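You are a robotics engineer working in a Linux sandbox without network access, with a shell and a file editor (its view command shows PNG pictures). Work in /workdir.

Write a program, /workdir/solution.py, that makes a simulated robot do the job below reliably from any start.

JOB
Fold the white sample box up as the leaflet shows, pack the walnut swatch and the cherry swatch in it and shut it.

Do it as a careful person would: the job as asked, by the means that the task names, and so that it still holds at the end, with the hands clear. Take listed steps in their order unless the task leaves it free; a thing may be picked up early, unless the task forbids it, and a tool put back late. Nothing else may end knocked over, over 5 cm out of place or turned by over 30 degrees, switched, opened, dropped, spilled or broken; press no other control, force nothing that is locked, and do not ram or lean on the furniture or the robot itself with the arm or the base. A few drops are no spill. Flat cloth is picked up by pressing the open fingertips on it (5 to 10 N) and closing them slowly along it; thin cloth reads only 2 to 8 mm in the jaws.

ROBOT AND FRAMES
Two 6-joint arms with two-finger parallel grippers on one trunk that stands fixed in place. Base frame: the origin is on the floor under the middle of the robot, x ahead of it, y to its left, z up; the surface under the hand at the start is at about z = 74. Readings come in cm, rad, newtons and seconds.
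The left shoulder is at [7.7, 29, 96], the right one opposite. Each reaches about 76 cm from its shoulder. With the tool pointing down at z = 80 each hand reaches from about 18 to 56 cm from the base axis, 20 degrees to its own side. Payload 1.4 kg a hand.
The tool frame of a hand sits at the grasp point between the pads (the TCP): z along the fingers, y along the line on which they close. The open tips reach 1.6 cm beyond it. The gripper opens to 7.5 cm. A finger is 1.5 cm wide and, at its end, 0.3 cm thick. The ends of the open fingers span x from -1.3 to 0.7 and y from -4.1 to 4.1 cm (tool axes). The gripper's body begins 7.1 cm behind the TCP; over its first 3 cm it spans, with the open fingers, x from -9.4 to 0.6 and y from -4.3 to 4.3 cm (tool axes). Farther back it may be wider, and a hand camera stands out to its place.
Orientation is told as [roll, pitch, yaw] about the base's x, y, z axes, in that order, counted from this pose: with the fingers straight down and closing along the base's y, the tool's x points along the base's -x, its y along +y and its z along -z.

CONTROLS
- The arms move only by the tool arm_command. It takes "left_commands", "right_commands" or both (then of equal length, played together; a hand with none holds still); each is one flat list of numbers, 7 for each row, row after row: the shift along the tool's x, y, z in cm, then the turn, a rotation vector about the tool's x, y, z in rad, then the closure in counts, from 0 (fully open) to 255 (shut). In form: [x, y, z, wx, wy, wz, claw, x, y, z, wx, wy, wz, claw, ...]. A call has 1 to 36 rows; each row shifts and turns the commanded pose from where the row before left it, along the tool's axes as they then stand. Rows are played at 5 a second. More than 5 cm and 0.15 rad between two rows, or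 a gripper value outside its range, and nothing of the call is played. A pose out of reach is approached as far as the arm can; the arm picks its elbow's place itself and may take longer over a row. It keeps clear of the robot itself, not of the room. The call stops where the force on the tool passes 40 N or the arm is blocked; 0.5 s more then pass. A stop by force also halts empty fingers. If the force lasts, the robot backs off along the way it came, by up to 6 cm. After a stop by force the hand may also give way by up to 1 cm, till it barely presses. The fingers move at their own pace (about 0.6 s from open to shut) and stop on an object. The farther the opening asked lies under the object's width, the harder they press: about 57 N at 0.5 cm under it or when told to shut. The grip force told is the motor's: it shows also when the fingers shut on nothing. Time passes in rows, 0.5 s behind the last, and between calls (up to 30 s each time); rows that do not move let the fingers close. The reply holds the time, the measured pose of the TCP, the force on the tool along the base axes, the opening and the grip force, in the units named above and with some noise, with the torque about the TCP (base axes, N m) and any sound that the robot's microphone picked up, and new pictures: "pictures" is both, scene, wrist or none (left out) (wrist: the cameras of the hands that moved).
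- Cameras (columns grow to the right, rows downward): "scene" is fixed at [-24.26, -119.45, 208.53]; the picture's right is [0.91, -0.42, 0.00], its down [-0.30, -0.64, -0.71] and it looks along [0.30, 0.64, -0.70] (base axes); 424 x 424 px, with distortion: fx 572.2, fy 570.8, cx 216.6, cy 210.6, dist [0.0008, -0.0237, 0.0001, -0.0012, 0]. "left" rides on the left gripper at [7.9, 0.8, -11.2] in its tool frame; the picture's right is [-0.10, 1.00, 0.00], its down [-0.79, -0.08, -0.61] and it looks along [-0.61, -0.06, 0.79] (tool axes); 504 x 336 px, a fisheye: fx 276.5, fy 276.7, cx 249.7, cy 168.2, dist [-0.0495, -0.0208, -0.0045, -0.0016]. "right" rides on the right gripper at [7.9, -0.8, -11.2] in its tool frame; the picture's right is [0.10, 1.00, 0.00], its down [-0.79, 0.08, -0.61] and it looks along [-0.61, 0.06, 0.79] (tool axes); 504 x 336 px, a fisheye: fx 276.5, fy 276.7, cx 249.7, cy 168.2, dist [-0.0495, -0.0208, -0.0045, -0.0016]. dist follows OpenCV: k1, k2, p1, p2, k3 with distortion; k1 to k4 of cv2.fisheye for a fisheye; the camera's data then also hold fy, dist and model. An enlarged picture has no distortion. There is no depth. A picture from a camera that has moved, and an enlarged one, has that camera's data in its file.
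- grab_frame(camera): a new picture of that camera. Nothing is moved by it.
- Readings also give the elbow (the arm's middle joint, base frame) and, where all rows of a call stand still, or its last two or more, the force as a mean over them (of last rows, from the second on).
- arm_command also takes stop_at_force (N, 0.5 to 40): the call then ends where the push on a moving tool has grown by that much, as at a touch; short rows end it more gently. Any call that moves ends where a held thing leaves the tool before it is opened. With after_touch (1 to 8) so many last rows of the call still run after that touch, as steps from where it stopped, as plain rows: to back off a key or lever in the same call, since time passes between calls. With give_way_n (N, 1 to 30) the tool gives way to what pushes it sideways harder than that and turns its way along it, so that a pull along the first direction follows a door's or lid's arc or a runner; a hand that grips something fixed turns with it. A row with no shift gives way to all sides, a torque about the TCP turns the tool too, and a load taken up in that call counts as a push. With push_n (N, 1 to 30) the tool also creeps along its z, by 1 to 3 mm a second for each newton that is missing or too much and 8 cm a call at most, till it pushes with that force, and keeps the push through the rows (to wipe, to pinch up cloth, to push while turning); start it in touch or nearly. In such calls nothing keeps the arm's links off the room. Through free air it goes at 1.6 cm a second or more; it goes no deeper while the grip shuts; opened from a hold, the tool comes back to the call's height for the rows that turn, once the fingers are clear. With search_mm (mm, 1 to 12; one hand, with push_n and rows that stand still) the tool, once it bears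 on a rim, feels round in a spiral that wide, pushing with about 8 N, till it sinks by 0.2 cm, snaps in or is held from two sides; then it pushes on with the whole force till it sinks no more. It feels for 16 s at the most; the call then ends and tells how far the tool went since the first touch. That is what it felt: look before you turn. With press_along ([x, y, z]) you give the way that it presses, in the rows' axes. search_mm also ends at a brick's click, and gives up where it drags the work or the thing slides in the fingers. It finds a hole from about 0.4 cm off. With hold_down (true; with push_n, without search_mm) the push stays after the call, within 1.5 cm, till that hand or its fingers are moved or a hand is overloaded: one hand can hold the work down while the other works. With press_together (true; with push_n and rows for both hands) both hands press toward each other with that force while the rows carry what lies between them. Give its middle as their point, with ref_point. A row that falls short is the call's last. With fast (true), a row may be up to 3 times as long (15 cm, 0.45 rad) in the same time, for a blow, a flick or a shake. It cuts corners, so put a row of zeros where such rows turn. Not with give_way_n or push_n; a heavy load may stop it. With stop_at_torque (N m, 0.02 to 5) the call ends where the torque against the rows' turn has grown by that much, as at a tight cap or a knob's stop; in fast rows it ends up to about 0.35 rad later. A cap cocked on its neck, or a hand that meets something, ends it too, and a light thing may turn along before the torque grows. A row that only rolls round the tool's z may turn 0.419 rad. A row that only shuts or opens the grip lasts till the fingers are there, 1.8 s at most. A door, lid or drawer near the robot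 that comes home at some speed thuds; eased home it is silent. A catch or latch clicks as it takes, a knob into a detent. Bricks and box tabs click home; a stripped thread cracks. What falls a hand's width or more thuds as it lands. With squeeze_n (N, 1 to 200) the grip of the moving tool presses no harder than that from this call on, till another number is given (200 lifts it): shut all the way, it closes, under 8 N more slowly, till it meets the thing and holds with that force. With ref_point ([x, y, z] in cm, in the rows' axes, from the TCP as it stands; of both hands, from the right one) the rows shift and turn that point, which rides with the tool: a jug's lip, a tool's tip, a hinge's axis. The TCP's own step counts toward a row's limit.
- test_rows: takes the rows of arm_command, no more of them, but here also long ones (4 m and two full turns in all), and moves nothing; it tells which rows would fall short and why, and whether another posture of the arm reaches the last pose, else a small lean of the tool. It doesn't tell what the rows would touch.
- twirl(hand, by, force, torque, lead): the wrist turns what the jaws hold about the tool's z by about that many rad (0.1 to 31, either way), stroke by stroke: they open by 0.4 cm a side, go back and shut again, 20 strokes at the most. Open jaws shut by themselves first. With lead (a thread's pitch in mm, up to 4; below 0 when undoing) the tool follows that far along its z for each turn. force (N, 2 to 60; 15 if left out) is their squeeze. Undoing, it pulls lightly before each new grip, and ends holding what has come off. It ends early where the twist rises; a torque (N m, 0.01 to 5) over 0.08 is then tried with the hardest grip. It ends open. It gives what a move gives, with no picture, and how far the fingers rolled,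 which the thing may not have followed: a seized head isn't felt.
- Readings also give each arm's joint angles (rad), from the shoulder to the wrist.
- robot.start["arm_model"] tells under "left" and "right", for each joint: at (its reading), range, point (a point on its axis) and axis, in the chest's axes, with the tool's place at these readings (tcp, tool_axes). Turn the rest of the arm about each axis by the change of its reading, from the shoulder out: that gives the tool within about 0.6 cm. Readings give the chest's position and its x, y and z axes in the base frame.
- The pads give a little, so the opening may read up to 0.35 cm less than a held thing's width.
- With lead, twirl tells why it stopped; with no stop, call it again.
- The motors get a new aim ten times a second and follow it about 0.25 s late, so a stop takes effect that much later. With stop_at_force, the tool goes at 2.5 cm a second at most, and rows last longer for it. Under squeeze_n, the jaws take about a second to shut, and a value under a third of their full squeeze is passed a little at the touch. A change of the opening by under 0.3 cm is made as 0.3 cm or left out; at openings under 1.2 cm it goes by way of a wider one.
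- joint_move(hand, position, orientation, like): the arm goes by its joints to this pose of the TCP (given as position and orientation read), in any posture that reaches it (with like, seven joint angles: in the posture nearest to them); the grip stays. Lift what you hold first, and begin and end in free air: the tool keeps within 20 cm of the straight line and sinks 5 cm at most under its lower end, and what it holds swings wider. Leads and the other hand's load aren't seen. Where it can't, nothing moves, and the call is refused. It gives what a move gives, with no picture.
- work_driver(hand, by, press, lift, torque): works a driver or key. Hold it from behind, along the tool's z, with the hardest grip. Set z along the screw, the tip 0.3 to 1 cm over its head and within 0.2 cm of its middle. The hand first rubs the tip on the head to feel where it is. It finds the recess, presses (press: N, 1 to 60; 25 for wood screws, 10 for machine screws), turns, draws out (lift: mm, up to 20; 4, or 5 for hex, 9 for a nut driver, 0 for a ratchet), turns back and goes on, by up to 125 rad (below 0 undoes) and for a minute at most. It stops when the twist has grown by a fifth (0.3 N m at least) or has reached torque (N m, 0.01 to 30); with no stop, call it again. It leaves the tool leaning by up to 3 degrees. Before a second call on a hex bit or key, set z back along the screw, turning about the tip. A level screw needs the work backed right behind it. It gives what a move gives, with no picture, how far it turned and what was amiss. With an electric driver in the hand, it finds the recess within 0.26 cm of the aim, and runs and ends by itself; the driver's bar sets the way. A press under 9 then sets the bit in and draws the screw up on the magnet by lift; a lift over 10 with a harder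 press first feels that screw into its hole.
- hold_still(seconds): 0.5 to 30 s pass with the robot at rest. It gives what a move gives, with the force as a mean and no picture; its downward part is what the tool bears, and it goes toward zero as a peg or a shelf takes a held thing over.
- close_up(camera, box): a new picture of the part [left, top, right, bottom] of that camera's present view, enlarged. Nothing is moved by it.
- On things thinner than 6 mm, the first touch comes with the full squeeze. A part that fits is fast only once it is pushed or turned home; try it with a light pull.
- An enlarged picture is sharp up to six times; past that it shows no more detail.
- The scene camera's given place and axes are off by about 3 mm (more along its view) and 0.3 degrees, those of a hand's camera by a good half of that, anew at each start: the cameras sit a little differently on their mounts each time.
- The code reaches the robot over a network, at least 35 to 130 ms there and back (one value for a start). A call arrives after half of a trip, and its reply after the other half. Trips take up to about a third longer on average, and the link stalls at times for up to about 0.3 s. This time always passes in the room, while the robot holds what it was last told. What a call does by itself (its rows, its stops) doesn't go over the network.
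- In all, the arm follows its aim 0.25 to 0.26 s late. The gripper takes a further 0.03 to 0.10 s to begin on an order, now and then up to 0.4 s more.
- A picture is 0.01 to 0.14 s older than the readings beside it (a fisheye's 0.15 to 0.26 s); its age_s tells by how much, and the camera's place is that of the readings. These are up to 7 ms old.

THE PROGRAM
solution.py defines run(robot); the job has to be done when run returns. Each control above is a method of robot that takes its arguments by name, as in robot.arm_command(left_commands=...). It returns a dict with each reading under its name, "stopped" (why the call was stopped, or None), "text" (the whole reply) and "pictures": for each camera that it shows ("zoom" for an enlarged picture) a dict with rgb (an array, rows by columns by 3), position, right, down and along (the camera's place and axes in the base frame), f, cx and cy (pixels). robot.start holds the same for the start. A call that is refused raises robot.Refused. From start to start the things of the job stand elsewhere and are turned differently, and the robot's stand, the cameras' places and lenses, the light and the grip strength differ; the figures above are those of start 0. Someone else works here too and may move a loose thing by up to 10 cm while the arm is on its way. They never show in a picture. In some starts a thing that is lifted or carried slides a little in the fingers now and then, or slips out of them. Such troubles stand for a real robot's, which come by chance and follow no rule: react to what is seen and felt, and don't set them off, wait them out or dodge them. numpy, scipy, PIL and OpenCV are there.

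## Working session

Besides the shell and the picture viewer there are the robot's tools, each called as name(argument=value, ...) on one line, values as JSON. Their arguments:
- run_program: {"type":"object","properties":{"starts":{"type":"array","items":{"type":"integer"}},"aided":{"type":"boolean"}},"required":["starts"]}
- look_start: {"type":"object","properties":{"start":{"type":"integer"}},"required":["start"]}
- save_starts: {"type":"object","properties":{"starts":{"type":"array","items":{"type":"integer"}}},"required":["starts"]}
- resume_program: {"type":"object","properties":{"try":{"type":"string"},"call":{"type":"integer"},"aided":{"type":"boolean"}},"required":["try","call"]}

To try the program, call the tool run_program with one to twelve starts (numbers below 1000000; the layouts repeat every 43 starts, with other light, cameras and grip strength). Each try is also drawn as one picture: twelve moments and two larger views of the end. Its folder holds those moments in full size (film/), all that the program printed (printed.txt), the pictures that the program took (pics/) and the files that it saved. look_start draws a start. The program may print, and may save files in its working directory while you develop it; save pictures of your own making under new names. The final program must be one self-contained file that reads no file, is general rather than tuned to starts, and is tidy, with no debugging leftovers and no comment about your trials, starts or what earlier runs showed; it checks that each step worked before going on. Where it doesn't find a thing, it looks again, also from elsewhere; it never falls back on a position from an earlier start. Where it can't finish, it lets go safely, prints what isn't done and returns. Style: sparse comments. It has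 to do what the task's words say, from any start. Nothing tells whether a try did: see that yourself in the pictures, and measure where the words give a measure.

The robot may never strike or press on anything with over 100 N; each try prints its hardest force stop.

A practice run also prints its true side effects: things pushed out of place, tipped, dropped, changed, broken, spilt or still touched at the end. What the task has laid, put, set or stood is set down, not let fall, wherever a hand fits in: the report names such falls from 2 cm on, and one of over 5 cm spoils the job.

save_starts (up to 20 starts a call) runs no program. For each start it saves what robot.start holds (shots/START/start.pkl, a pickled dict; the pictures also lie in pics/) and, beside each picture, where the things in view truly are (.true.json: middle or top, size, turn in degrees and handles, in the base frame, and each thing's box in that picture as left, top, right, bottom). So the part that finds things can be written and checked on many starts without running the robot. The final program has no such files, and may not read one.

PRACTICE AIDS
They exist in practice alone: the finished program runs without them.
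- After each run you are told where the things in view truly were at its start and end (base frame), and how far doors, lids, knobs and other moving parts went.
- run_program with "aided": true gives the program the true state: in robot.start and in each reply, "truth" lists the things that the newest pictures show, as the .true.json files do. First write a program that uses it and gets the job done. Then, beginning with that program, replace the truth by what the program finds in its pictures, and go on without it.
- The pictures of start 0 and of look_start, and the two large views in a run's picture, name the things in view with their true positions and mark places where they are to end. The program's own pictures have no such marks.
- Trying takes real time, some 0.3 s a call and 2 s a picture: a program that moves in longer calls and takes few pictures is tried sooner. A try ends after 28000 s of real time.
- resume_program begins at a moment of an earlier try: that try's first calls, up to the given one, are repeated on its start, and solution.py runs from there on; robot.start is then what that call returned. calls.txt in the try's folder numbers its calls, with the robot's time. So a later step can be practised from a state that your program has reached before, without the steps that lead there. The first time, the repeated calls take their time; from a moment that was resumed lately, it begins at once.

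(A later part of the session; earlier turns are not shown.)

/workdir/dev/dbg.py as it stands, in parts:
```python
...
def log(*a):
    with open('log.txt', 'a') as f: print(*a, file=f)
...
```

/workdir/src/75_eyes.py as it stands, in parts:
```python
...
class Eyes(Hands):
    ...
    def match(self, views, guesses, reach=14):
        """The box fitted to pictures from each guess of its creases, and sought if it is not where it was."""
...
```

```bash
cd /workdir && sed -n 25,120p src/78_move.py
```

```text
                good, merit, balls = self.rate(arm, task)
                merit = np.where(merit > 0.2, merit - 0.3 * (1 + task.steps.R[good, 0, 2, 2]), -1)
                yield [(merit[i], arm, task.way(shape, task.options[good[i]]), balls[1, i])
                       for i in np.argsort(-merit)[:150] if merit[i] > 0]

        for share in (1, 0.6, 0.3) if abs(angle) > 4 else ():
            left, right = ways(share, share * angle, 8, 0.0)
            pairs = [(min(a[0], b[0], 1) + min(span, 30) / 20, a, b) for a, b in product(left, right)
                     if (span := norm(a[2][0].at - b[2][0].at)) > 16]
            for _, a, b in sorted(pairs, key=lambda pair: -pair[0])[:600]:
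                if min(map(ball_gap, a[3], b[3])) > 1.5:
                    return {a[1]: a[2], b[1]: b[2]}
        for share in (1, 0.6, 0.3):
            singles = sum(ways(share, 0, 9, 5.0), [])
            if singles:
                _, arm, steps, _ = max(singles, key=lambda way: way[0] - 0.03 * norm(way[2][0].at - shape.at('base', 0, 5)))
                return {arm: steps}
        raise Trouble('the box is out of reach')

    def slide(self, way, angle):
        """Drag the box; returns a hand that is above it."""
        strokes, centre = self.draggers(way, angle), self.box.shape().t[0]
        for arm, steps in strokes.items():
            if len(strokes) == 1:
                self.park(self.other(arm))
            self.hold(arm, steps[0])
        try:
            self.follow({arm: steps[1:] for arm, steps in strokes.items()}, pace=1)
        finally:
            before = np.array([steps[0].at for steps in strokes.values()])
            after = np.array([arm.where(steps[0].point) for arm, steps in strokes.items()])
            angle = (bearing(after[-1] - after[0]) - bearing(before[-1] - before[0]) + 180) % 360 - 180
            way = after.mean(0) + turn(Z, angle) @ (centre - before.mean(0)) - centre
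            self.box.x[[0, 1, 5]] += 0.85 * np.array([*way[:2], rad(angle)])
            self.box.may_have_moved(0.5 + 0.07 * norm(way), 3)
        for arm, steps in strokes.items():
            arm.holding = steps[-1]
        self.let_go(*strokes)
        return arm

    def relocate(self, lines):
        way, angle = self.best_move(lines)
        goal = self.box.pose + [*way[:2], angle]
        self.trace_move(goal)  # DEV
        for _ in range(8):
            x, y, angle = goal - self.box.pose
            if settled([x, y], angle):
                break
            self.locate(self.slide(np.array([x, y, 0]), angle))

    def vacant(self, pose, swatch):
        """Room that a swatch would have on the table."""
        balls = with_radii(swatch_border(pose, self.table), 0)
        return min(self.inland(balls).min(), self.box.shape().gap(balls),
                   *(block_gap(balls, *block) for thing, block in self.things.items() if thing is not swatch))

    def nudge(self, swatch):
        """Drag a swatch that cannot be gripped where it lies to where it can."""
        top = Shape(np.eye(3), np.array([*swatch.pose[:2], swatch.floor + SWATCH[2] - CARD]), np.zeros(len(NAMES)))
        least = min(self.vacant(swatch.pose, swatch) - 0.2, 1.5)
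        ways = [7 * heading(degrees) for degrees in range(0, 360, 20)]
        ways = [way for way in ways if all(self.vacant(swatch.pose + f * way, swatch) > least for f in (0.5, 1))]
        task = Task(top, drag, product(ways or [ZERO], [0], [('base', 0, 0)], [7], [2.0], range(-90, 91, 30), (*PITCHES, 40)),
                    liking=lambda way, *rest: -norm((swatch.pose + way)[:2] - [40, -25]) / 3)
        plan = self.plan(task)
        if not ways or plan.merit < BARE:
            raise Trouble('a swatch is out of reach')
        steps = task.way(top, plan.option)
        self.reach(plan.arm, steps[0].raised(2.5))
        self.press(plan.arm, steps[0])
        self.follow({plan.arm: steps[1:]}, pace=1)
        self.let_go(plan.arm)
        return steps[-1].at[:2]

    def carry(self, swatch, goals):
        """Carry a swatch to the best of the goals (pose, floor, height of the approach); returns where it went."""
        shape = self.box.shape()
        task = carrying(shape, swatch, goals)
        merit, arm, option, _ = self.plan(task)
        if merit < FAIR:
            return self.nudge(swatch)
        self.park(self.other(arm))
        self.reach(arm, task.way(shape, option)[0], wait=2)
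        self.look(arm)
        seen = self.spot(self.view, swatch.pose, 4, swatch.floor)
        turned = seen and (seen.pose[2] - swatch.pose[2] + 90) % 180 - 90
        if not seen or norm(seen.pose[:2] - swatch.pose[:2]) > 2.5 or abs(turned) > 12:
            return swatch.pose[:2]
        seen.pose[2] = swatch.pose[2] + turned
        _, over, pick, above, close, put = task.way(shape, (seen, *option[1:]))
        self.near(arm, over)
        self.go(arm, [pick], pace=2, wait=1)
        self.grip(arm, 0, wait=0, squeeze_n=30)
        if abs(arm.width - SWATCH[1] + 0.15) > 0.45:
            raise Trouble('a swatch was missed')
        middles = seen.block[0] + np.multiply.outer([-4.6, -2.3, 0, 2.3, 4.6], heading(seen.pose[2]))
```

```bash
cd /workdir && cat dev/dbg.py && cat dev/full.py && cat mk.sh && cat lg4.sh && cat tr.sh && cat dev/stats.py
```

```text
import pickle, os, sys, time, io
np.set_printoptions(precision=2, suppress=True, linewidth=170)
SHORT = {'left side': 'near side', 'right side': 'far side', 'left front ear': 'near front ear', 'right front ear': 'far front ear',
         'left back ear': 'near back ear', 'right back ear': 'far back ear', 'front wall': 'front', 'wall top': 'top', 'inner wall': 'inner',
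         'back wall': 'back', 'lid': 'lid', 'lid flap': 'tuck', 'left lid wing': 'near wing', 'right lid wing': 'far wing'}
ABBR = {n: ''.join(w[0] for w in n.split()).upper() if ' ' in n else n for n in NAMES}
def truth(rep): return {t['name'].replace('white sample box ', ''): t for t in rep.get('truth', [])}
def true_angles(rep): return {SHORT[n]: t['now'] for n, t in truth(rep).items() if n in SHORT}
def log(*a):
    with open('log.txt', 'a') as f: print(*a, file=f)
class Counted:
    def __init__(s, robot, n=0): s.r = robot; s.n = n; s.start = robot.start; s.Refused = robot.Refused
    def __getattr__(s, k):
        f = getattr(s.r, k)
        def g(*a, **kw):
            s.n += 1
            try: rep = f(*a, **kw)
            except s.Refused as e: log('   !! #%d REFUSED' % s.n, k, str(e)[:200]); raise
            if k != 'close_up':
                odd = [l for l in rep['text'].split('\n') if not l.startswith(('time_s', 'left_', 'right_', 'chest', 'left joints', 'right joints', 'stops so far'))]
                if odd: log('   !! #%d' % s.n, k, ' | '.join(odd)[:300])
            return rep
        return g
class Pk(pickle.Pickler):
    def persistent_id(s, o):
        if isinstance(o, type) and globals().get(o.__name__) is o and o.__name__ not in ('Counter', 'Rotation'): return o.__name__
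        if isinstance(o, Counted): return 'ROBOT'
class Un(pickle.Unpickler):
    def persistent_load(s, n): return globals().get(n)
def dumps(o): b = io.BytesIO(); Pk(b).dump(o); return b.getvalue()
def load_all(path):
    out = []
    with open(path, 'rb') as f:
        while f.peek(1): out.append(Un(f).load())
    return out
def local(c, p): s = c.box.shape(); return s.R[0].T @ (p - s.t[0])
def draw(view, box):
    box.place(view, box.x); im = view.rgb[..., ::-1].copy(); shape = box.shape()
    idx, P, uv, n = view.borders(shape); off, st = view.edges(uv, n, np.full(len(uv), 2.0))
    for p, s in zip(uv, st): cv2.circle(im, tuple(int(v * 16) for v in p), 14, (0, 200, 0) if s > 0.25 else (0, 0, 255), -1, cv2.LINE_AA, 4)
    return im
def revive(rec):
    """A view from a dumped record."""
    v = View(dict(rec['pic'], rgb=cv2.imdecode(rec['png'], 1)), rec['balls']); v.arm, v.q, v.mount = rec['arm'], rec['q'], rec['mount']; return v
class Dev(Job):
    verbose = 1; T = {}; dump = True
    def take(c, reply):
        Job.take(c, reply); c.T = c.T | true_angles(reply)
    def snap(c, arm, box=WIDE):
        view = Job.snap(c, arm, box); o = c.other(arm); p, R = read_pose(c.reply, arm.hand); M = R @ view.mount[1]
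        view.rec = dict(n=c.robot.n, png=cv2.imencode('.png', view.rgb)[1], arm=deepcopy(arm), q=view.q, mount=view.mount, balls=o.balls(o.q)[len(HAND):], box=deepcopy(c.box), truth=truth(c.reply), T=c.T,
                        pic=dict(f=view.f, cx=view.centre[0], cy=view.centre[1], position=p + R @ view.mount[0], right=M[:, 0], down=M[:, 1], along=M[:, 2]))
        return view
    def save(c, view, **more):
        if c.dump:
            with open('looks.pkl', 'ab') as f: f.write(dumps(view.rec | more))
    def err(c, box):
        t = truth(c.reply).get('white sample box')
        if not t: return '(%.1f %.1f %.0f)' % tuple(box.pose) + ' '.join('%s=%.0f' % (ABBR[k], box.angle(k)) for k in NAMES if abs(box.angle(k)) > 3 and not 86 < box.angle(k) < 94)
        e = box.pose - [*t['centre'][:2], t['yaw']]
        return 'err(%.1f %.1f %.0f) ' % (e[0], e[1], (e[2] + 180) % 360 - 180) + ' '.join('%s=%.0f/%.0f' % (ABBR[k], box.angle(k), v) for k, v in c.T.items() if abs(box.angle(k) - v) > 3)
    def trace_look(c, view, box, guesses):
        c.save(view, guesses=guesses, got=box); name = next(iter(guesses[0]), None)
        log('  #%d look %s %d/%d%s' % (c.robot.n, view.arm.hand[0], box.found, box.missed, '' if sound(box) else ' UNSOUND'), c.err(box))
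    def trace_inspect(c, views, fits, scores, names):
        box = fits[0]; c.save(views[0], got=box, doubts=c.doubts); c.save(views[1], got=box, narrow=True)
        log('  #%d NARROW%s' % (c.robot.n, '' if sound(box) else ' UNSOUND'), ABBR[names[0]], np.round([box.angle(n) for n in names]), 'true', np.round([c.T.get(n, np.nan) for n in names]), 'eye', local(c, views[1].eye).round(),
            ' '.join('%d/%d%s' % (f.found, f.missed, '*' * int(f.shape().differs(box.shape()))) for f in fits[:4]))
    def trace_survey(c, views, pose, merit):
        for v in views: c.save(v, survey=True)
        log('survey', c.box.pose, c.err(c.box), 'z %.2f' % c.table, 'leaflet', pose, '%.2f' % merit, 'table', c.top[0].min(0), c.top[0].max(0), [deg(a.offset).round(1) for a in c.arms.values()])
        for k, t in truth(c.robot.start).items():
            if 'swatch' in k or 'leaflet' in k: log('   true', k, t['centre'], t['yaw'])
    def trace_spot(c, view, pose, merit):
        ts = [t for k, t in truth(c.reply).items() if 'swatch' in k]; t = min(ts, key=lambda t: norm(t['centre'][:2] - pose[:2]), default=None)
        log('  #%d spot' % view.rec['n'], pose, '%.2f' % merit, t and (t['name'][:3], t['centre'], t['yaw'], t['tilt']))
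    def trace_move(c, goal): log('#%d MOVE' % c.robot.n, c.box.pose, '->', goal)
    def trace_trouble(c, e): log('#%d TROUBLE' % c.robot.n, repr(e), c.state())
    def trace_plan(c, name, do, plan):
        log('#%d %s %s: %s %s merit %.2f help %s' % (c.robot.n, do.__name__.upper(), name, plan.arm.hand, plan.option, plan.merit, plan.help))
    def state(c):
        t = truth(c.reply).get('white sample box')
        return 't=%.0f ' % c.reply['time_s'] + ' '.join('%s=%.0f' % (ABBR[k], c.T[k]) for k in NAMES if k in c.T and abs(c.T[k]) > 1.5) + ' ' + str(t and (*t['centre'], t['yaw'], t['tilt']))
    def trace_done(c):
        log('#%d = %s' % (c.robot.n, c.state()), '| est', c.err(c.box))
        if c.dump:
            os.makedirs('st', exist_ok=True); open('st/%d.pkl' % c.robot.n, 'wb').write(dumps({k: v for k, v in c.__dict__.items() if k != 'view'} | {'n': c.robot.n}))
    def trace(c, arm, step, lag):
        if not c.verbose: return
        B = c.box.shape().R[0]; _, _, pts, ax = arm.fk(arm.q); at = arm.where(step.point); W = np.array([70, 130, 100, 10, 10, 10]); t = truth(c.reply).get('white sample box')
        F = np.linalg.lstsq(cross(ax, at - pts) / W[:, None], (arm.aim - arm.reading) * SERVO / W, rcond=None)[0]
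        ch = {k: v for k, v in c.T.items() if abs(v - c.__dict__.setdefault('shown', {}).get(k, 0)) > 1}; c.shown.update(ch)
        log('      #%d %s at %s lag %s F %s ff %s w%.1f' % (c.robot.n, arm.hand[0], local(c, at).round(1), (lag @ B).round(1), (F @ B).round(0), (step.force @ B).round(0), arm.width), ' '.join('%s=%.0f' % (ABBR[k], v) for k, v in ch.items()), t and (*t['centre'][:2], t['yaw']))
    def carry(c, swatch, goals):
        log('#%d CARRY' % c.robot.n, swatch.pose, 'shade %.2f' % swatch.shade, '->', goals[0][0] if goals else None); out = Job.carry(c, swatch, goals); log('   to', out); return out
    def note(c, swatch): log('   note', swatch.pose, 'shade %.2f' % swatch.shade); Job.note(c, swatch)
    def nudge(c, swatch): log('   NUDGE'); return Job.nudge(c, swatch)
    def find_swatches(c, *a, **k): Job.find_swatches(c, *a, **k); c.trace_done()
    def slide(c, way, angle): log('  #%d slide' % c.robot.n, way, '%.0f' % angle); return Job.slide(c, way, angle)
    def stages(c):
        w = lambda lines, names: lambda: c.work(lines, names)
        return dict(survey=c.survey, clear=lambda: c.deliver(c.aside), inner=w(c.front_chores, ['inner']), sides=w(c.flap_chores, SIDES), ears=w(c.ear_chores, EARS), front=w(c.front_chores, ['front wall']),
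                    wings=w(c.flap_chores, WINGS + ['tuck']), back=w(c.lid_chores, ['back wall']), pack=lambda: (c.review(), c.deliver(c.inside)), lid=w(c.lid_chores, ['lid']))
def restore(path, robot=None, cls=None):
    d = load_all(path)[0]; c = (cls or Dev).__new__(cls or Dev); c.__dict__.update(d); c.view = None
    if robot: c.robot = Counted(robot, d['n']); c.take(robot.start)
    return c
def drive(c, first='survey', last='lid'):
    S = c.stages(); names = list(S); t0 = time.time()
    try:
        for k in names[names.index(first):names.index(last) + 1]: log('== %s (real %.0f s, cpu %.0f s)' % (k, time.time() - t0, time.process_time())); S[k]()
        log('FINISHED', c.state()); print('finished')
    except (Trouble, c.robot.Refused) as e:
        log('GAVE UP in', k, repr(e), c.state()); print('gave up in', k, e); c.withdraw()
    for arm in c.arms.values(): c.park(arm)
    log('END', c.state())
def run(robot): drive(Dev(Counted(robot)))
cat src/[0-8]*.py dev/dbg.py "$@" > solution.py
# state changes only: sh lg4.sh RUN FROM TO
python3 - "$@" <<'PY'
import sys,re
run=sys.argv[1]; a=int(sys.argv[2]) if len(sys.argv)>2 else 0; b=int(sys.argv[3]) if len(sys.argv)>3 else 99999
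last={};n=0
for l in open('/workdir/runs/%s/log.txt'%run):
    m=re.search(r'#(\d+)',l); n=int(m[1]) if m else n
    l=re.sub(r'np.float64','',l.rstrip()); l=re.sub(r' +',' ',l)
    if re.match(r'#\d+ (=|TROUBLE)|GAVE|FINISHED|END',l):
        t,_,e=l.partition('| est'); s={k:int(v) for k,v in re.findall(r'(\w+)=(-?\d+)',t)}; s.pop('t',0)
        ch=' '.join('%s=%d'%(k,s.get(k,0)) for k in {**last,**s} if abs(s.get(k,0)-last.get(k,0))>3)
        for k in {**last,**s}:
            if abs(s.get(k,0)-last.get(k,0))>3: last[k]=s.get(k,0)
        p=re.search(r'\(([-\d.]+), ([-\d.]+), [-\d.]+, ([-\d.]+), ([-\d.]+)\)',t)
        bad=' '.join('%s=%s/%s'%x for x in re.findall(r'(\w+)=(-?\d+)/(-?\d+)',e) if abs(int(x[1])-int(x[2]))>7)
        er=re.search(r'err\(([-\d.]+) ([-\d.]+) ([-\d.]+)\)',e)
        if er and (abs(float(er[1]))>1.5 or abs(float(er[2]))>1.5 or abs(float(er[3]))>4): bad+=' '+er[0]
        l=re.sub(r"Trouble\('|'\)",'',re.split(r' t=\d',t)[0])[:70]+' '+ch+(' (%.0f %.0f %.0f)'%tuple(map(float,p.groups()[:3])) if p else '')+(' |'+bad if bad else '')
    elif l.startswith('#') or '!!' in l or 'NUDGE' in l or 'UNSOUND' in l:
        l=re.sub(r' help .*| merit|arm_command |out of reach, approached as far as the arm can: row \d+| err\(.*|\(the readings.*','',l); l=re.sub(r"\('(far|near) [a-z ]+', ",'(',l)[:110]
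    else: continue
    if a<=n<=b: print(l)
PY
t () 
{ 
    awk -v from=$2 -v to=$3 '{ if (match($0, /#[0-9]+/)) n = substr($0, RSTART + 1, RLENGTH - 1) + 0; if (n >= from && n <= to) print }' runs/$1/log.txt | sed -E 's/np.float64//g; s/  +/ /g; s/\. / /g; s/\.\]/]/g; s/\[ /[/g; s/-0 /0 /g' | cut -c1-${4:-135}
}
t "$@"
import re,glob,sys,collections
AB={'far side':['FS'],'near side':['NS'],'far wing':['FW'],'near wing':['NW'],'tuck':['tuck'],'inner':['inner'],'front wall':['front','top','inner'],'back wall':['back','lid','tuck'],'lid':['back','lid','tuck'],
    'near back ear':['NBE','NS'],'far back ear':['FBE','FS'],'near front ear':['NFE','NS'],'far front ear':['FFE','FS']}
rows=collections.defaultdict(list)
for pat in sys.argv[2:]:
  for d in sorted(glob.glob('runs/'+pat)):
    cur=None;prev={}
    for l in open(d+'/log.txt'):
        l=l.replace('np.float64','')
        if m:=re.match(r'#(\d+) ([A-Z_]+) ([a-z ]+): (\w)\w+ (\(.*\)) merit ([\d.]+)',l): cur=m; tr=''
        elif 'TROUBLE' in l or '!!' in l and 'heard' not in l: tr='!'
        elif re.match(r'#\d+ = ',l):
            s={k:int(v) for k,v in re.findall(r'(\w+)=(-?\d+)',l.split('|')[0])}
            if cur:
                opt=re.sub(r"'[a-z ]+', |180, |108, | ",'',cur[5])
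                rows[cur[2]].append((cur[3],cur[4],opt,cur[6],[prev.get(k,0) for k in AB[cur[3]]],[s.get(k,0) for k in AB[cur[3]]],d.split('start')[1]+':'+cur[1]+tr))
            cur=None;prev=s
OK={'PINCH_UP':lambda n,a,b:b[-1]>=9,'TURN_EAR':lambda n,a,b:b[0]>75 and b[1]>78,'CARRY_OVER':lambda n,a,b:b[0]>{'side':78,'wing':86,'tuck':40,'wall':30}[n.split()[-1]],
    'ROLL_OVER':lambda n,a,b:b[0]>75,'LOCK':lambda n,a,b:b[0]>85 and b[1]>82,'LIFT':lambda n,a,b:b[0]+b[1]>9,'SWING':lambda n,a,b:b[0]+b[1]>25,'SHUT':lambda n,a,b:b[0]+b[1]>165,'PRESS_FLUSH':lambda n,a,b:b[0]+b[1]>175}
for k,rs in rows.items():
    if sys.argv[1]!='all' and k not in sys.argv[1].split(','): continue
    bad=[r for r in rs if not OK[k](r[0],r[4],r[5]) or '!' in r[6]]
    print(k,'%d/%d good'%(len(rs)-len(bad),len(rs)))
    for r in bad[:9]: print('    ',*r)
    if sys.argv[1]!='all': print('   good:',collections.Counter((r[0].split()[-1],r[2]) for r in rs if r not in bad))
```

```bash
cd /workdir && grep -h "left the tool" runs/068_*/log.txt | head -3; grep -h "^== " runs/067_start4/log.txt; grep -h "CARRY_OVER .* wing" runs/068_*/log.txt runs/067_*/log.txt | wc -l; python3 - <<'E'
import re,glob
for d in sorted(glob.glob('runs/06[78]_*')):
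    cur=None;prev={};out=[]
    for l in open(d+'/log.txt'):
        l=l.replace('np.float64','')
        if m:=re.match(r'#(\d+) CARRY_OVER (\w+) wing: (\w)\w+ \((.*)\) merit ([\d.]+)',l): cur=m;tr=''
        elif 'TROUBLE' in l: tr='!'
        elif re.match(r'#\d+ = ',l):
            s={k:int(v) for k,v in re.findall(r'(\w+)=(-?\d+)',l.split('|')[0])}
            if cur:
                k=cur[2][0].upper()+'W'; out.append('%s %s%s %s>%s%s'%(cur[1],k,cur[3],prev.get(k),s.get(k),tr))
            cur=None;prev=s
    if out: print(d[5:],'; '.join(out))
E
```

```text
   !! #590 arm_command stopped in row 1 (right hand): the held thing left the tool; the commanded pose is now the measured one
   !! #418 arm_command stopped in row 3 (right hand): the held thing left the tool; the commanded pose is now the measured one
   !! #422 arm_command stopped in row 1 (right hand): the held thing left the tool; the commanded pose is now the measured one
== survey (real 0 s, cpu 1 s)
== clear (real 62 s, cpu 20 s)
== inner (real 155 s, cpu 22 s)
== sides (real 202 s, cpu 24 s)
== ears (real 585 s, cpu 63 s)
== front (real 872 s, cpu 86 s)
== wings (real 1171 s, cpu 136 s)
== back (real 1645 s, cpu 195 s)
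== pack (real 1777 s, cpu 211 s)
== lid (real 1867 s, cpu 215 s)
36
067_start1 514 FWl 15>93
067_start2 493 FWl 15>94; 621 NWl 15>15!; 638 NWl 15>15!; 651 NWl 15>92
067_start4 426 FWl 16>94; 541 NWl 13>92
068_start10 709 FWl 13>92; 832 NWl 14>53; 861 NWl 53>92
068_start12 446 FWl 14>93; 546 NWr 15>15; 579 NWr 15>15!; 597 NWr 15>92
068_start13 512 FWl 14>92; 640 NWl 13>56!; 678 NWl 56>93
068_start14 508 FWl 16>92; 577 NWr 15>57; 610 NWr 57>93
068_start15 469 FWl 15>94; 515 NWr 14>45; 549 NWr 45>91
068_start5 505 FWl 14>92; 576 NWr 15>18; 606 NWr 18>59; 643 NWr 59>93
068_start7 507 FWl 16>51; 540 FWl 51>92; 657 NWl 16>54; 690 NWl 54>54!; 705 NWl 54>93
068_start8 483 FWl 15>93; 581 NWr 15>15!; 608 NWr 15>15!; 627 NWr 15>94
```

```bash
cd /workdir && bash tr.sh 068_start7 507 572 120; echo; bash tr.sh 068_start10 832 856 120; echo;  bash tr.sh 068_start12 546 600 130 | grep -v look
```

```text
 #507 NARROW FW [15] true [16] eye [15 20 26] 541/176 536/180 542/175 538/179
#507 = t=822 front=89 top=92 inner=87 FS=89 FFE=90 FBE=89 FW=16 NS=89 NFE=90 NBE=85 (38.3, -2.3, 74.2, 12.0, 0) | est er
#507 CARRY_OVER far wing: left ('far wing', 180, 24.5, -1, -14, (12, 12)) merit 0.47 help (('lid', (-5.0), 17), 20, 7.5,
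 #510 look r 132/26 err(0.3 0.2 -0) top=88/92 inner=91/87
 #516 look l 106/33 err(0.2 0.2 -0) top=88/92 inner=91/87
 #521 l at [12.6 24.7 0 ] lag [0.2 -0.2 0.2] F [-4 0 0] ff [-4 0 -0] w4.9 FW=16 (38.3, -2.3, 12.0)
 #522 l at [12.4 24.8 0.7] lag [0.1 -0.3 0.4] F [-5 0 1] ff [-4 0 0] w4.9 FW=27 (38.3, -2.2, 12.0)
 #523 l at [11.8 24.8 1.5] lag [0.2 -0.3 0.4] F [-4 0 2] ff [-4 0 1] w4.5 FW=38 (38.3, -2.2, 13.0)
 #524 l at [11.2 24.8 2 ] lag [0 -0.3 0.6] F [-4 0 4] ff [-3 0 1] w3.9 FW=49 (38.3, -2.2, 13.0)
 #525 l at [10.3 24.9 2.6] lag [0.1 -0.4 0.4] F [-3 0 4] ff [-3 0 1] w3.4 FW=64 (38.3, -2.2, 13.0)
 #526 l at [9.3 24.9 2.9] lag [0.3 -0.4 -0.2] F [-5 -1 1] ff [-5 0 0] w3.1 FW=81 (38.3, -2.2, 13.0)
 #527 l at [9.3 24.8 2.7] lag [-0.3 -0.3 0 ] F [-5 -2 -1] ff [-5 0 -1] w3.1 (38.3, -2.2, 13.0)
 #528 l at [8.9 24.8 2.7] lag [-0.5 -0.3 -0.1] F [-5 -2 -3] ff [-5 0 -2] w3.1 FW=88 (38.3, -2.2, 13.0)
 #529 l at [8.7 24.7 2.4] lag [-0.9 -0.2 0 ] F [-6 -1 -3] ff [-4 0 -3] w3.1 FW=93 (38.3, -2.2, 13.0)
 #530 l at [8.8 24.6 2.1] lag [-1.5 -0.1 -0.2] F [-6 -1 -4] ff [-3 0 -4] w3.1 (38.3, -2.2, 13.0)
 #531 l at [8.6 24.5 1.9] lag [-1.9 0 -0.2] F [-6 -2 -6] ff [-3 0 -5] w3.1 FW=97 (38.3, -2.2, 13.0)
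 #532 l at [8.6 24.5 1.2] lag [-2.1 0 -0.1] F [-7 -1 -6] ff [-3 0 -6] w3.1 FW=92 (38.3, -2.2, 13.0)
 #533 l at [8.8 24.5 1 ] lag [-2.4 0 -0.3] F [-8 0 -7] ff [-2 0 -9] w3.1 FW=86 (38.3, -2.2, 13.0)
 #534 l at [8.7 24.7 0.4] lag [-2.3 -0.2 0.2] F [-9 0 -7] ff [-2 0 -12] w3.1 FW=83 (38.3, -2.2, 14.0)
 #540 NARROW FW [52] true [51] eye [6 12 28] 426/50 419/56 426/49 426/50
#540 = t=874 front=89 top=92 inner=87 FS=89 FFE=90 FBE=89 FW=51 NS=89 NFE=90 NBE=85 (38.4, -2.1, 74.2, 14.0, 0) | est er
#540 CARRY_OVER far wing: left ('far wing', 180, 24.5, -1, -14, (24, 24)) merit 1.26 help (('lid', (-5.0), 17), 20, 7.5,
 #543 look r 146/25 err(0.1 0.0 -0) top=88/92 inner=91/87
 #548 look l 176/48 err(0.3 0.1 -1) top=88/92 inner=91/87
 #552 l at [10.7 24.9 1.2] lag [0.5 -0.4 0.6] F [-1 0 0] ff [-1 0 -1] w4.0 FW=52 (38.4, -2.1, 14.0)
 #553 l at [9.9 24.8 1.7] lag [0.7 -0.3 0.5] F [-1 0 2] ff [-2 0 1] w3.7 FW=65 (38.4, -2.1, 14.0)
 #554 l at [9.5 24.7 2.2] lag [0.7 -0.2 0.4] F [-3 0 3] ff [-5 0 2] w3.4 FW=80 (38.4, -2.1, 14.0)
 #555 l at [9.4 24.8 2.2] lag [0.4 -0.3 0.5] F [-3 0 3] ff [-5 0 1] w3.0 FW=82 (38.4, -2.1, 14.0)
 #556 l at [9.4 24.8 2.3] lag [-0.1 -0.3 0.5] F [-4 0 2] ff [-5 0 -0] w3.0 FW=85 (38.4, -2.1, 14.0)
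 #557 l at [9.1 24.8 2.3] lag [-0.2 -0.3 0.4] F [-5 0 2] ff [-5 0 -1] w3.0 FW=90 (38.4, -2.1, 14.0)
 #558 l at [9 24.8 2.3] lag [-0.6 -0.3 0.3] F [-5 -1 1] ff [-5 0 -2] w3.0 FW=95 (38.4, -2.1, 14.0)
 #559 l at [8.6 24.8 2.3] lag [-0.6 -0.3 0.2] F [-5 -1 -0] ff [-4 0 -3] w3.0 FW=102 (38.4, -2.1, 14.0)
 #560 l at [7.9 24.8 2 ] lag [-0.3 -0.3 0.2] F [-5 -1 -2] ff [-4 0 -3] w3.0 FW=124 (38.4, -2.1, 14.0)
 #561 l at [7.7 24.8 1.9] lag [-0.4 -0.3 0 ] F [-5 -1 -3] ff [-3 0 -4] w3.0 FW=131 (38.4, -2.1, 14.0)
 #562 l at [7 24.8 1.2] lag [-0.3 -0.3 0.5] F [-5 -1 -3] ff [-3 0 -5] w3.0 FW=153 (38.4, -2.1, 14.0)
 #563 l at [7 24.8 1.1] lag [-0.6 -0.3 0.1] F [-4 -1 -5] ff [-3 0 -6] w3.0 FW=157 (38.4, -2.1, 14.0)
 #564 l at [6.8 24.8 0.6] lag [-0.5 -0.3 0.1] F [-4 -2 -7] ff [-2 0 -9] w3.0 FW=172 (38.4, -2.1, 14.0)
 #565 l at [6.8 24.8 0.6] lag [-0.5 -0.3 0 ] F [-4 -2 -11] ff [-2 0 -12] w3.0 (38.4, -2.1, 14.0)
 #571 NARROW FW [92] true [92] eye [6 12 28] 412/44 379/85 347/127* 347/129*
#571 = t=922 front=89 top=92 inner=87 FS=89 FFE=90 FBE=89 FW=92 NS=89 NFE=90 NBE=85 (38.4, -2.1, 74.2, 14.0, 0) | est er
#571 PINCH_UP tuck: left ('tuck', -5.5, 1, -14) merit 0.59 help None

 #832 NARROW NW [14] true [14] eye [-26 4 18] 462/121 455/134 460/121 456/122
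#832 = t=1305 front=89 top=92 inner=87 tuck=54 FS=89 FFE=90 FBE=85 FW=92 NS=89 NFE=90 NBE=88 NW=14 (33.6, -14.2, 74.2, -
#832 CARRY_OVER near wing: left ('near wing', 180, 22.8, 1, 0, (12, 32)) merit 0.92 help (('lid', (5.0), 17), 20, 7.5, 0
 #834 look r 136/41 err(-0.4 0.6 1) NFE=87/90 top=59/92 inner=101/87
 #838 look l 108/8 err(-0.4 0.5 2) NFE=87/90 top=59/92 inner=101/87
 #842 l at [-12.9 23 0.3] lag [0.1 -0.2 -0.1] F [4 -1 -2] ff [4 0 -0] w5.0 NW=14 (33.6, -14.2, -28.0)
 #843 l at [-12.9 23 0.6] lag [0.3 -0.2 0.5] F [4 0 3] ff [4 0 0] w5.0 NW=18 (33.6, -14.2, -28.0)
 #844 l at [-12.3 23 1.8] lag [0.3 -0.2 0.2] F [5 -1 2] ff [4 0 1] w4.6 NW=39 (33.6, -14.2, -28.0)
 #845 l at [-11.9 23 2.1] lag [0.7 -0.2 0.5] F [4 -1 4] ff [3 0 1] w4.0 NW=43 (33.6, -14.2, -28.0)
 #846 l at [-11.8 23.1 2.2] lag [1.6 -0.3 0.4] F [9 -2 -1] ff [5 0 2] w3.4 NW=45 (33.6, -14.2, -28.0)
 #847 l at [-10 22.9 2.5] lag [0.4 -0.1 0.2] F [7 -2 1] ff [5 0 0] w3.1 NW=69 (33.8, -14.3, -28.0)
 #848 l at [-8.9 22.9 2.8] lag [0 -0.1 0 ] F [7 -1 -1] ff [5 0 -1] w3.1 NW=90 (33.8, -14.3, -28.0)
 #849 l at [-8.2 22.9 2.8] lag [-0.1 -0.1 -0.2] F [6 -2 -3] ff [5 0 -2] w3.1 NW=103 (33.8, -14.3, -28.0)
 #850 l at [-8.4 22.8 2 ] lag [0.7 0 0.4] F [6 -1 -4] ff [4 0 -3] w3.1 (33.8, -14.3, -28.0)
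 #851 l at [-8.7 22.8 1.2] lag [1.5 0 0.7] F [7 -1 -6] ff [3 0 -4] w3.1 NW=98 (33.8, -14.3, -28.0)
 #852 l at [-9.1 22.8 0.2] lag [2.4 0 1.5] F [7 -1 -6] ff [3 0 -5] w3.1 NW=63 (33.8, -14.3, -28.0)
 #853 l at [-9 22.9 -0.1] lag [2.5 -0.1 1.3] F [9 -2 -9] ff [3 0 -6] w3.1 (33.8, -14.3, -28.0)
 #854 l at [-9 22.7 -0.1] lag [2.6 0.1 0.8] F [12 -3 -17] ff [2 0 -9] w3.1 (33.8, -14.3, -28.0)
 #855 l at [-9 22.6 -0.2] lag [2.7 0.2 0.7] F [15 -4 -25] ff [2 0 -12] w3.0 (33.8, -14.3, -28.0)

 #546 NARROW NW [15] true [15] eye [-28 20 18] 801/76 776/96
#546 = t=937 front=89 top=92 inner=87 tuck=55 FS=90 FFE=90 FBE=91 FW=93 NS=89 NFE=90 NBE=89 NW=15 (45.3, -6.9, 74.2, 14.0, 0) | es
#546 CARRY_OVER near wing: right ('near wing', 180, 19.3, 1, 28, (12, 32)) merit 0.51 help (('lid', (5.0), 22), 20, 7.5, 330, -14,
 #560 r at [-10.1 19.3 1 ] lag [-2.7 0 -0.8] F [0 0 1] ff [4 0 -0] w5.0 NW=15 FW=159 (45.4, -5.7, 8.0)
 #561 r at [-10.9 19.5 1.3] lag [-1.6 -0.2 -0.2] F [-1 -1 4] ff [4 0 0] w5.0 (45.4, -5.7, 8.0)
 #562 r at [-10.7 19.6 2.7] lag [-1.3 -0.3 -0.8] F [0 0 1] ff [4 0 1] w4.5 (45.4, -5.7, 8.0)
 #563 r at [-10.9 19.5 2.7] lag [-0.3 -0.2 -0.1] F [0 0 1] ff [3 0 1] w3.9 (45.4, -5.7, 8.0)
 #564 r at [-8.2 19.6 3.9] lag [-2 -0.3 -1.3] F [0 0 2] ff [5 0 2] w3.3 (45.4, -5.7, 8.0)
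 #565 r at [-8.6 19.1 3.2] lag [-1 0.2 -0.4] F [0 -1 2] ff [5 0 0] w3.0 (45.4, -5.7, 8.0)
 #566 r at [-8.4 19.1 3.1] lag [-0.6 0.2 -0.4] F [1 0 -1] ff [5 0 -1] w3.0 (45.4, -5.7, 8.0)
 #567 r at [-8 19 2.7] lag [-0.3 0.3 -0.1] F [1 0 -2] ff [5 0 -2] w3.0 (45.4, -5.7, 8.0)
 #568 r at [-8.3 18.7 1.6] lag [0.5 0.6 0.8] F [1 1 -2] ff [4 0 -3] w3.0 (45.4, -5.7, 8.0)
 #569 r at [-8 18.7 1.2] lag [0.7 0.6 0.7] F [1 1 -3] ff [3 0 -4] w3.0 (45.4, -5.7, 8.0)
 #570 r at [-7 18.5 0.9] lag [0.3 0.8 0.8] F [2 1 -3] ff [3 0 -5] w3.0 (45.4, -5.7, 8.0)
 #571 r at [-7.1 18.5 0.4] lag [0.6 0.8 0.7] F [3 2 -5] ff [3 0 -6] w3.0 (45.4, -5.7, 8.0)
 #572 r at [-7.1 18.4 0.3] lag [0.7 0.9 0.4] F [5 3 -11] ff [2 0 -9] w3.0 (45.4, -5.7, 8.0)
 #573 r at [-6.8 18.5 0.3] lag [0.5 0.8 0.2] F [7 5 -17] ff [2 0 -12] w3.0 (45.4, -5.7, 8.0)
 #579 NARROW NW [16] true [15] eye [-14 17 27] 688/56 658/86 638/103* 629/117*
#579 = t=984 front=89 top=92 inner=87 tuck=55 FS=90 FFE=90 FBE=91 FW=93 NS=89 NFE=90 NBE=89 NW=15 (45.4, -5.7, 74.2, 8.0, 0) | est
#579 CARRY_OVER near wing: right ('near wing', 180, 19.3, 1, 14, (24, 24)) merit 0.22 help (('lid', (5.0), 25), 20, 7.5, 300, 0, 3
#589 TROUBLE Trouble('the box is not where it was') t=1000 front=89 top=92 inner=87 tuck=55 FS=90 FFE=90 FBE=91 FW=74 NS=89 NFE=90
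 #597 NARROW NW [14] true [15] eye [-28 8 18] 637/140 655/127 641/137 638/144
#597 = t=1014 front=89 top=92 inner=87 tuck=55 FS=90 FFE=90 FBE=91 FW=74 NS=89 NFE=90 NBE=88 NW=15 (44.8, -7.7, 74.2, 14.0, 0) | e
#597 CARRY_OVER near wing: right ('near wing', 180, 19.3, 1, 28, (12, 32)) merit 0.17 help (('lid', (5.0), 22), 20, 7.5, 330, -14,
```

```bash
cd /workdir && bash tr.sh 068_start12 546 560 200 | grep -v "NARROW"; bash tr.sh 068_start12 580 612 200 | grep -v "NARROW"; echo; bash tr.sh 068_start8 581 630 200 | grep -v " at \["; ls runs/068_start12/ runs/068_start12/pics | head -20
```

```text
#546 = t=937 front=89 top=92 inner=87 tuck=55 FS=90 FFE=90 FBE=91 FW=93 NS=89 NFE=90 NBE=89 NW=15 (45.3, -6.9, 74.2, 14.0, 0) | est err(-0.2 1.4 2) top=87/92 inner=91/87
#546 CARRY_OVER near wing: right ('near wing', 180, 19.3, 1, 28, (12, 32)) merit 0.51 help (('lid', (5.0), 22), 20, 7.5, 330, -14, 330)
 #548 look l 369/33 err(-0.1 1.2 1) top=87/92 inner=91/87
 #556 look r 33/70 UNSOUND err(-0.0 0.2 7) top=87/92 inner=91/87 FW=93/159
 #560 r at [-10.1 19.3 1 ] lag [-2.7 0 -0.8] F [0 0 1] ff [4 0 -0] w5.0 NW=15 FW=159 (45.4, -5.7, 8.0)
 #581 look l 197/59 err(-0.3 1.5 1) top=87/92 inner=91/87
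 #589 look r 85/20 err(-0.6 1.3 2) top=87/92 inner=91/87 FW=93/74
#589 TROUBLE Trouble('the box is not where it was') t=1000 front=89 top=92 inner=87 tuck=55 FS=90 FFE=90 FBE=91 FW=74 NS=89 NFE=90 NBE=88 NW=15 (44.8, -7.7, 74.2, 14.0, 0)
#597 = t=1014 front=89 top=92 inner=87 tuck=55 FS=90 FFE=90 FBE=91 FW=74 NS=89 NFE=90 NBE=88 NW=15 (44.8, -7.7, 74.2, 14.0, 0) | est err(-0.4 1.2 1) top=87/92 inner=91/87 FW=93/74
#597 CARRY_OVER near wing: right ('near wing', 180, 19.3, 1, 28, (12, 32)) merit 0.17 help (('lid', (5.0), 22), 20, 7.5, 330, -14, 330)
 #599 look l 342/57 err(-0.3 1.2 1) top=87/92 inner=91/87 FW=93/74
 #605 look r 103/19 err(-0.4 1.2 1) top=87/92 inner=91/87 FW=93/51
 #610 r at [-12.7 19.3 0.5] lag [-0.1 0 -0.3] F [4 0 -1] ff [4 0 -0] w5.0 FW=51 (44.8, -7.7, 14.0)
 #611 r at [-12.7 19.3 0.8] lag [0.1 0 0.4] F [3 -1 2] ff [4 0 0] w5.0 NW=19 (44.8, -7.7, 14.0)
 #612 r at [-12.3 19.3 1.5] lag [0.3 0 0.4] F [4 -1 3] ff [4 0 1] w4.5 NW=30 (44.8, -7.7, 14.0)

 #581 NARROW NW [14] true [15] eye [-27 7 19] 632/144 634/139 635/142 633/144
#581 = t=959 front=89 top=87 inner=92 tuck=53 FS=89 FFE=90 FBE=89 FW=93 NS=90 NFE=90 NBE=88 NW=15 (47.3, -1.5, 74.2, 16.0, 0) | est err(-0.5 -0.6 -1) 
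#581 CARRY_OVER near wing: right ('near wing', 180, 19.3, 1, 28, (12, 32)) merit 0.54 help (('lid', (5.0), 22), 20, 7.5, 330, -14, 330)
 #583 look l 362/49 err(-0.7 -0.6 -1) 
 !! #587 arm_command stopped in row 2 (left hand): the force on the tool passed its limit at 40 N (the readings are from after the stop); the commanded pose is now the measured one
 #591 look r 118/13 err(-0.9 -1.1 -2) FW=93/146
 !! #596 arm_command right hand out of reach, approached as far as the arm can: row 1 (row 1: the arm would meet the other arm; short by 0.9 cm and 0.0 rad)
#596 TROUBLE Trouble('the right arm was stopped') t=981 front=89 top=87 inner=92 tuck=53 FS=89 FFE=90 FBE=89 FW=146 NS=90 NFE=90 NBE=88 NW=15 (49.0, -0.6, 74.2, 12.0, 0)
 !! #598 arm_command right hand out of reach, approached as far as the arm can: row 1 (row 1: the arm would meet the other arm; short by 1.7 cm and 0.0 rad)
 !! #599 REFUSED joint_move it found no way there; nothing moved
 !! #602 REFUSED joint_move it found no way there; nothing moved
 #608 NARROW NW [14] true [15] eye [-27 6 18] 643/128 565/198* 569/278* 564/304*
#608 = t=995 front=89 top=87 inner=92 tuck=53 FS=89 FFE=90 FBE=89 FW=93 NS=90 NFE=90 NBE=88 NW=15 (49.0, -0.6, 74.2, 12.0, 0) | est err(-0.5 -0.6 -1) 
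#608 CARRY_OVER near wing: right ('near wing', 180, 19.3, 1, 28, (24, 24)) merit 0.23 help (('lid', (5.0), 25), 20, 7.5, 300, 0, 300)
 #610 look l 293/8 err(-0.4 -0.5 -0) 
 !! #613 arm_command stopped in row 2 (left hand): the force on the tool passed its limit at 40 N (the readings are from after the stop); the commanded pose is now the measured one
 #618 look r 96/16 err(-1.0 -0.8 -2) FW=94/74
#618 TROUBLE Trouble('the box is not where it was') t=1011 front=89 top=87 inner=92 tuck=53 FS=89 FFE=90 FBE=89 FW=74 NS=90 NFE=90 NBE=88 NW=15 (48.8, -2.4, 74.2, 18.0, 0)
 #627 NARROW NW [12] true [15] eye [-28 8 18] 598/195 592/204 580/218 566/228
#627 = t=1025 front=89 top=87 inner=92 tuck=53 FS=89 FFE=90 FBE=89 FW=74 NS=90 NFE=90 NBE=88 NW=15 (48.8, -2.4, 74.2, 18.0, 0) | est err(-0.5 -0.8 -2) FS=92/89 FW=93/74
#627 CARRY_OVER near wing: right ('near wing', 180, 21, 1, 28, (24, 24)) merit 0.42 help (('lid', (5.0), 19.5), 20, 7.5, 30, -28, 30)
 #629 look l 271/34 err(-0.5 -0.7 -2) FW=93/74
runs/068_start12/:
calls.txt
film
film.png
log.txt
looks.pkl
pics
printed.txt
solution.py
st

runs/068_start12/pics:
000_left.json
000_left.png
000_right.json
000_right.png
000_scene.json
000_scene.png
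002_zoom.json
002_zoom.png
```

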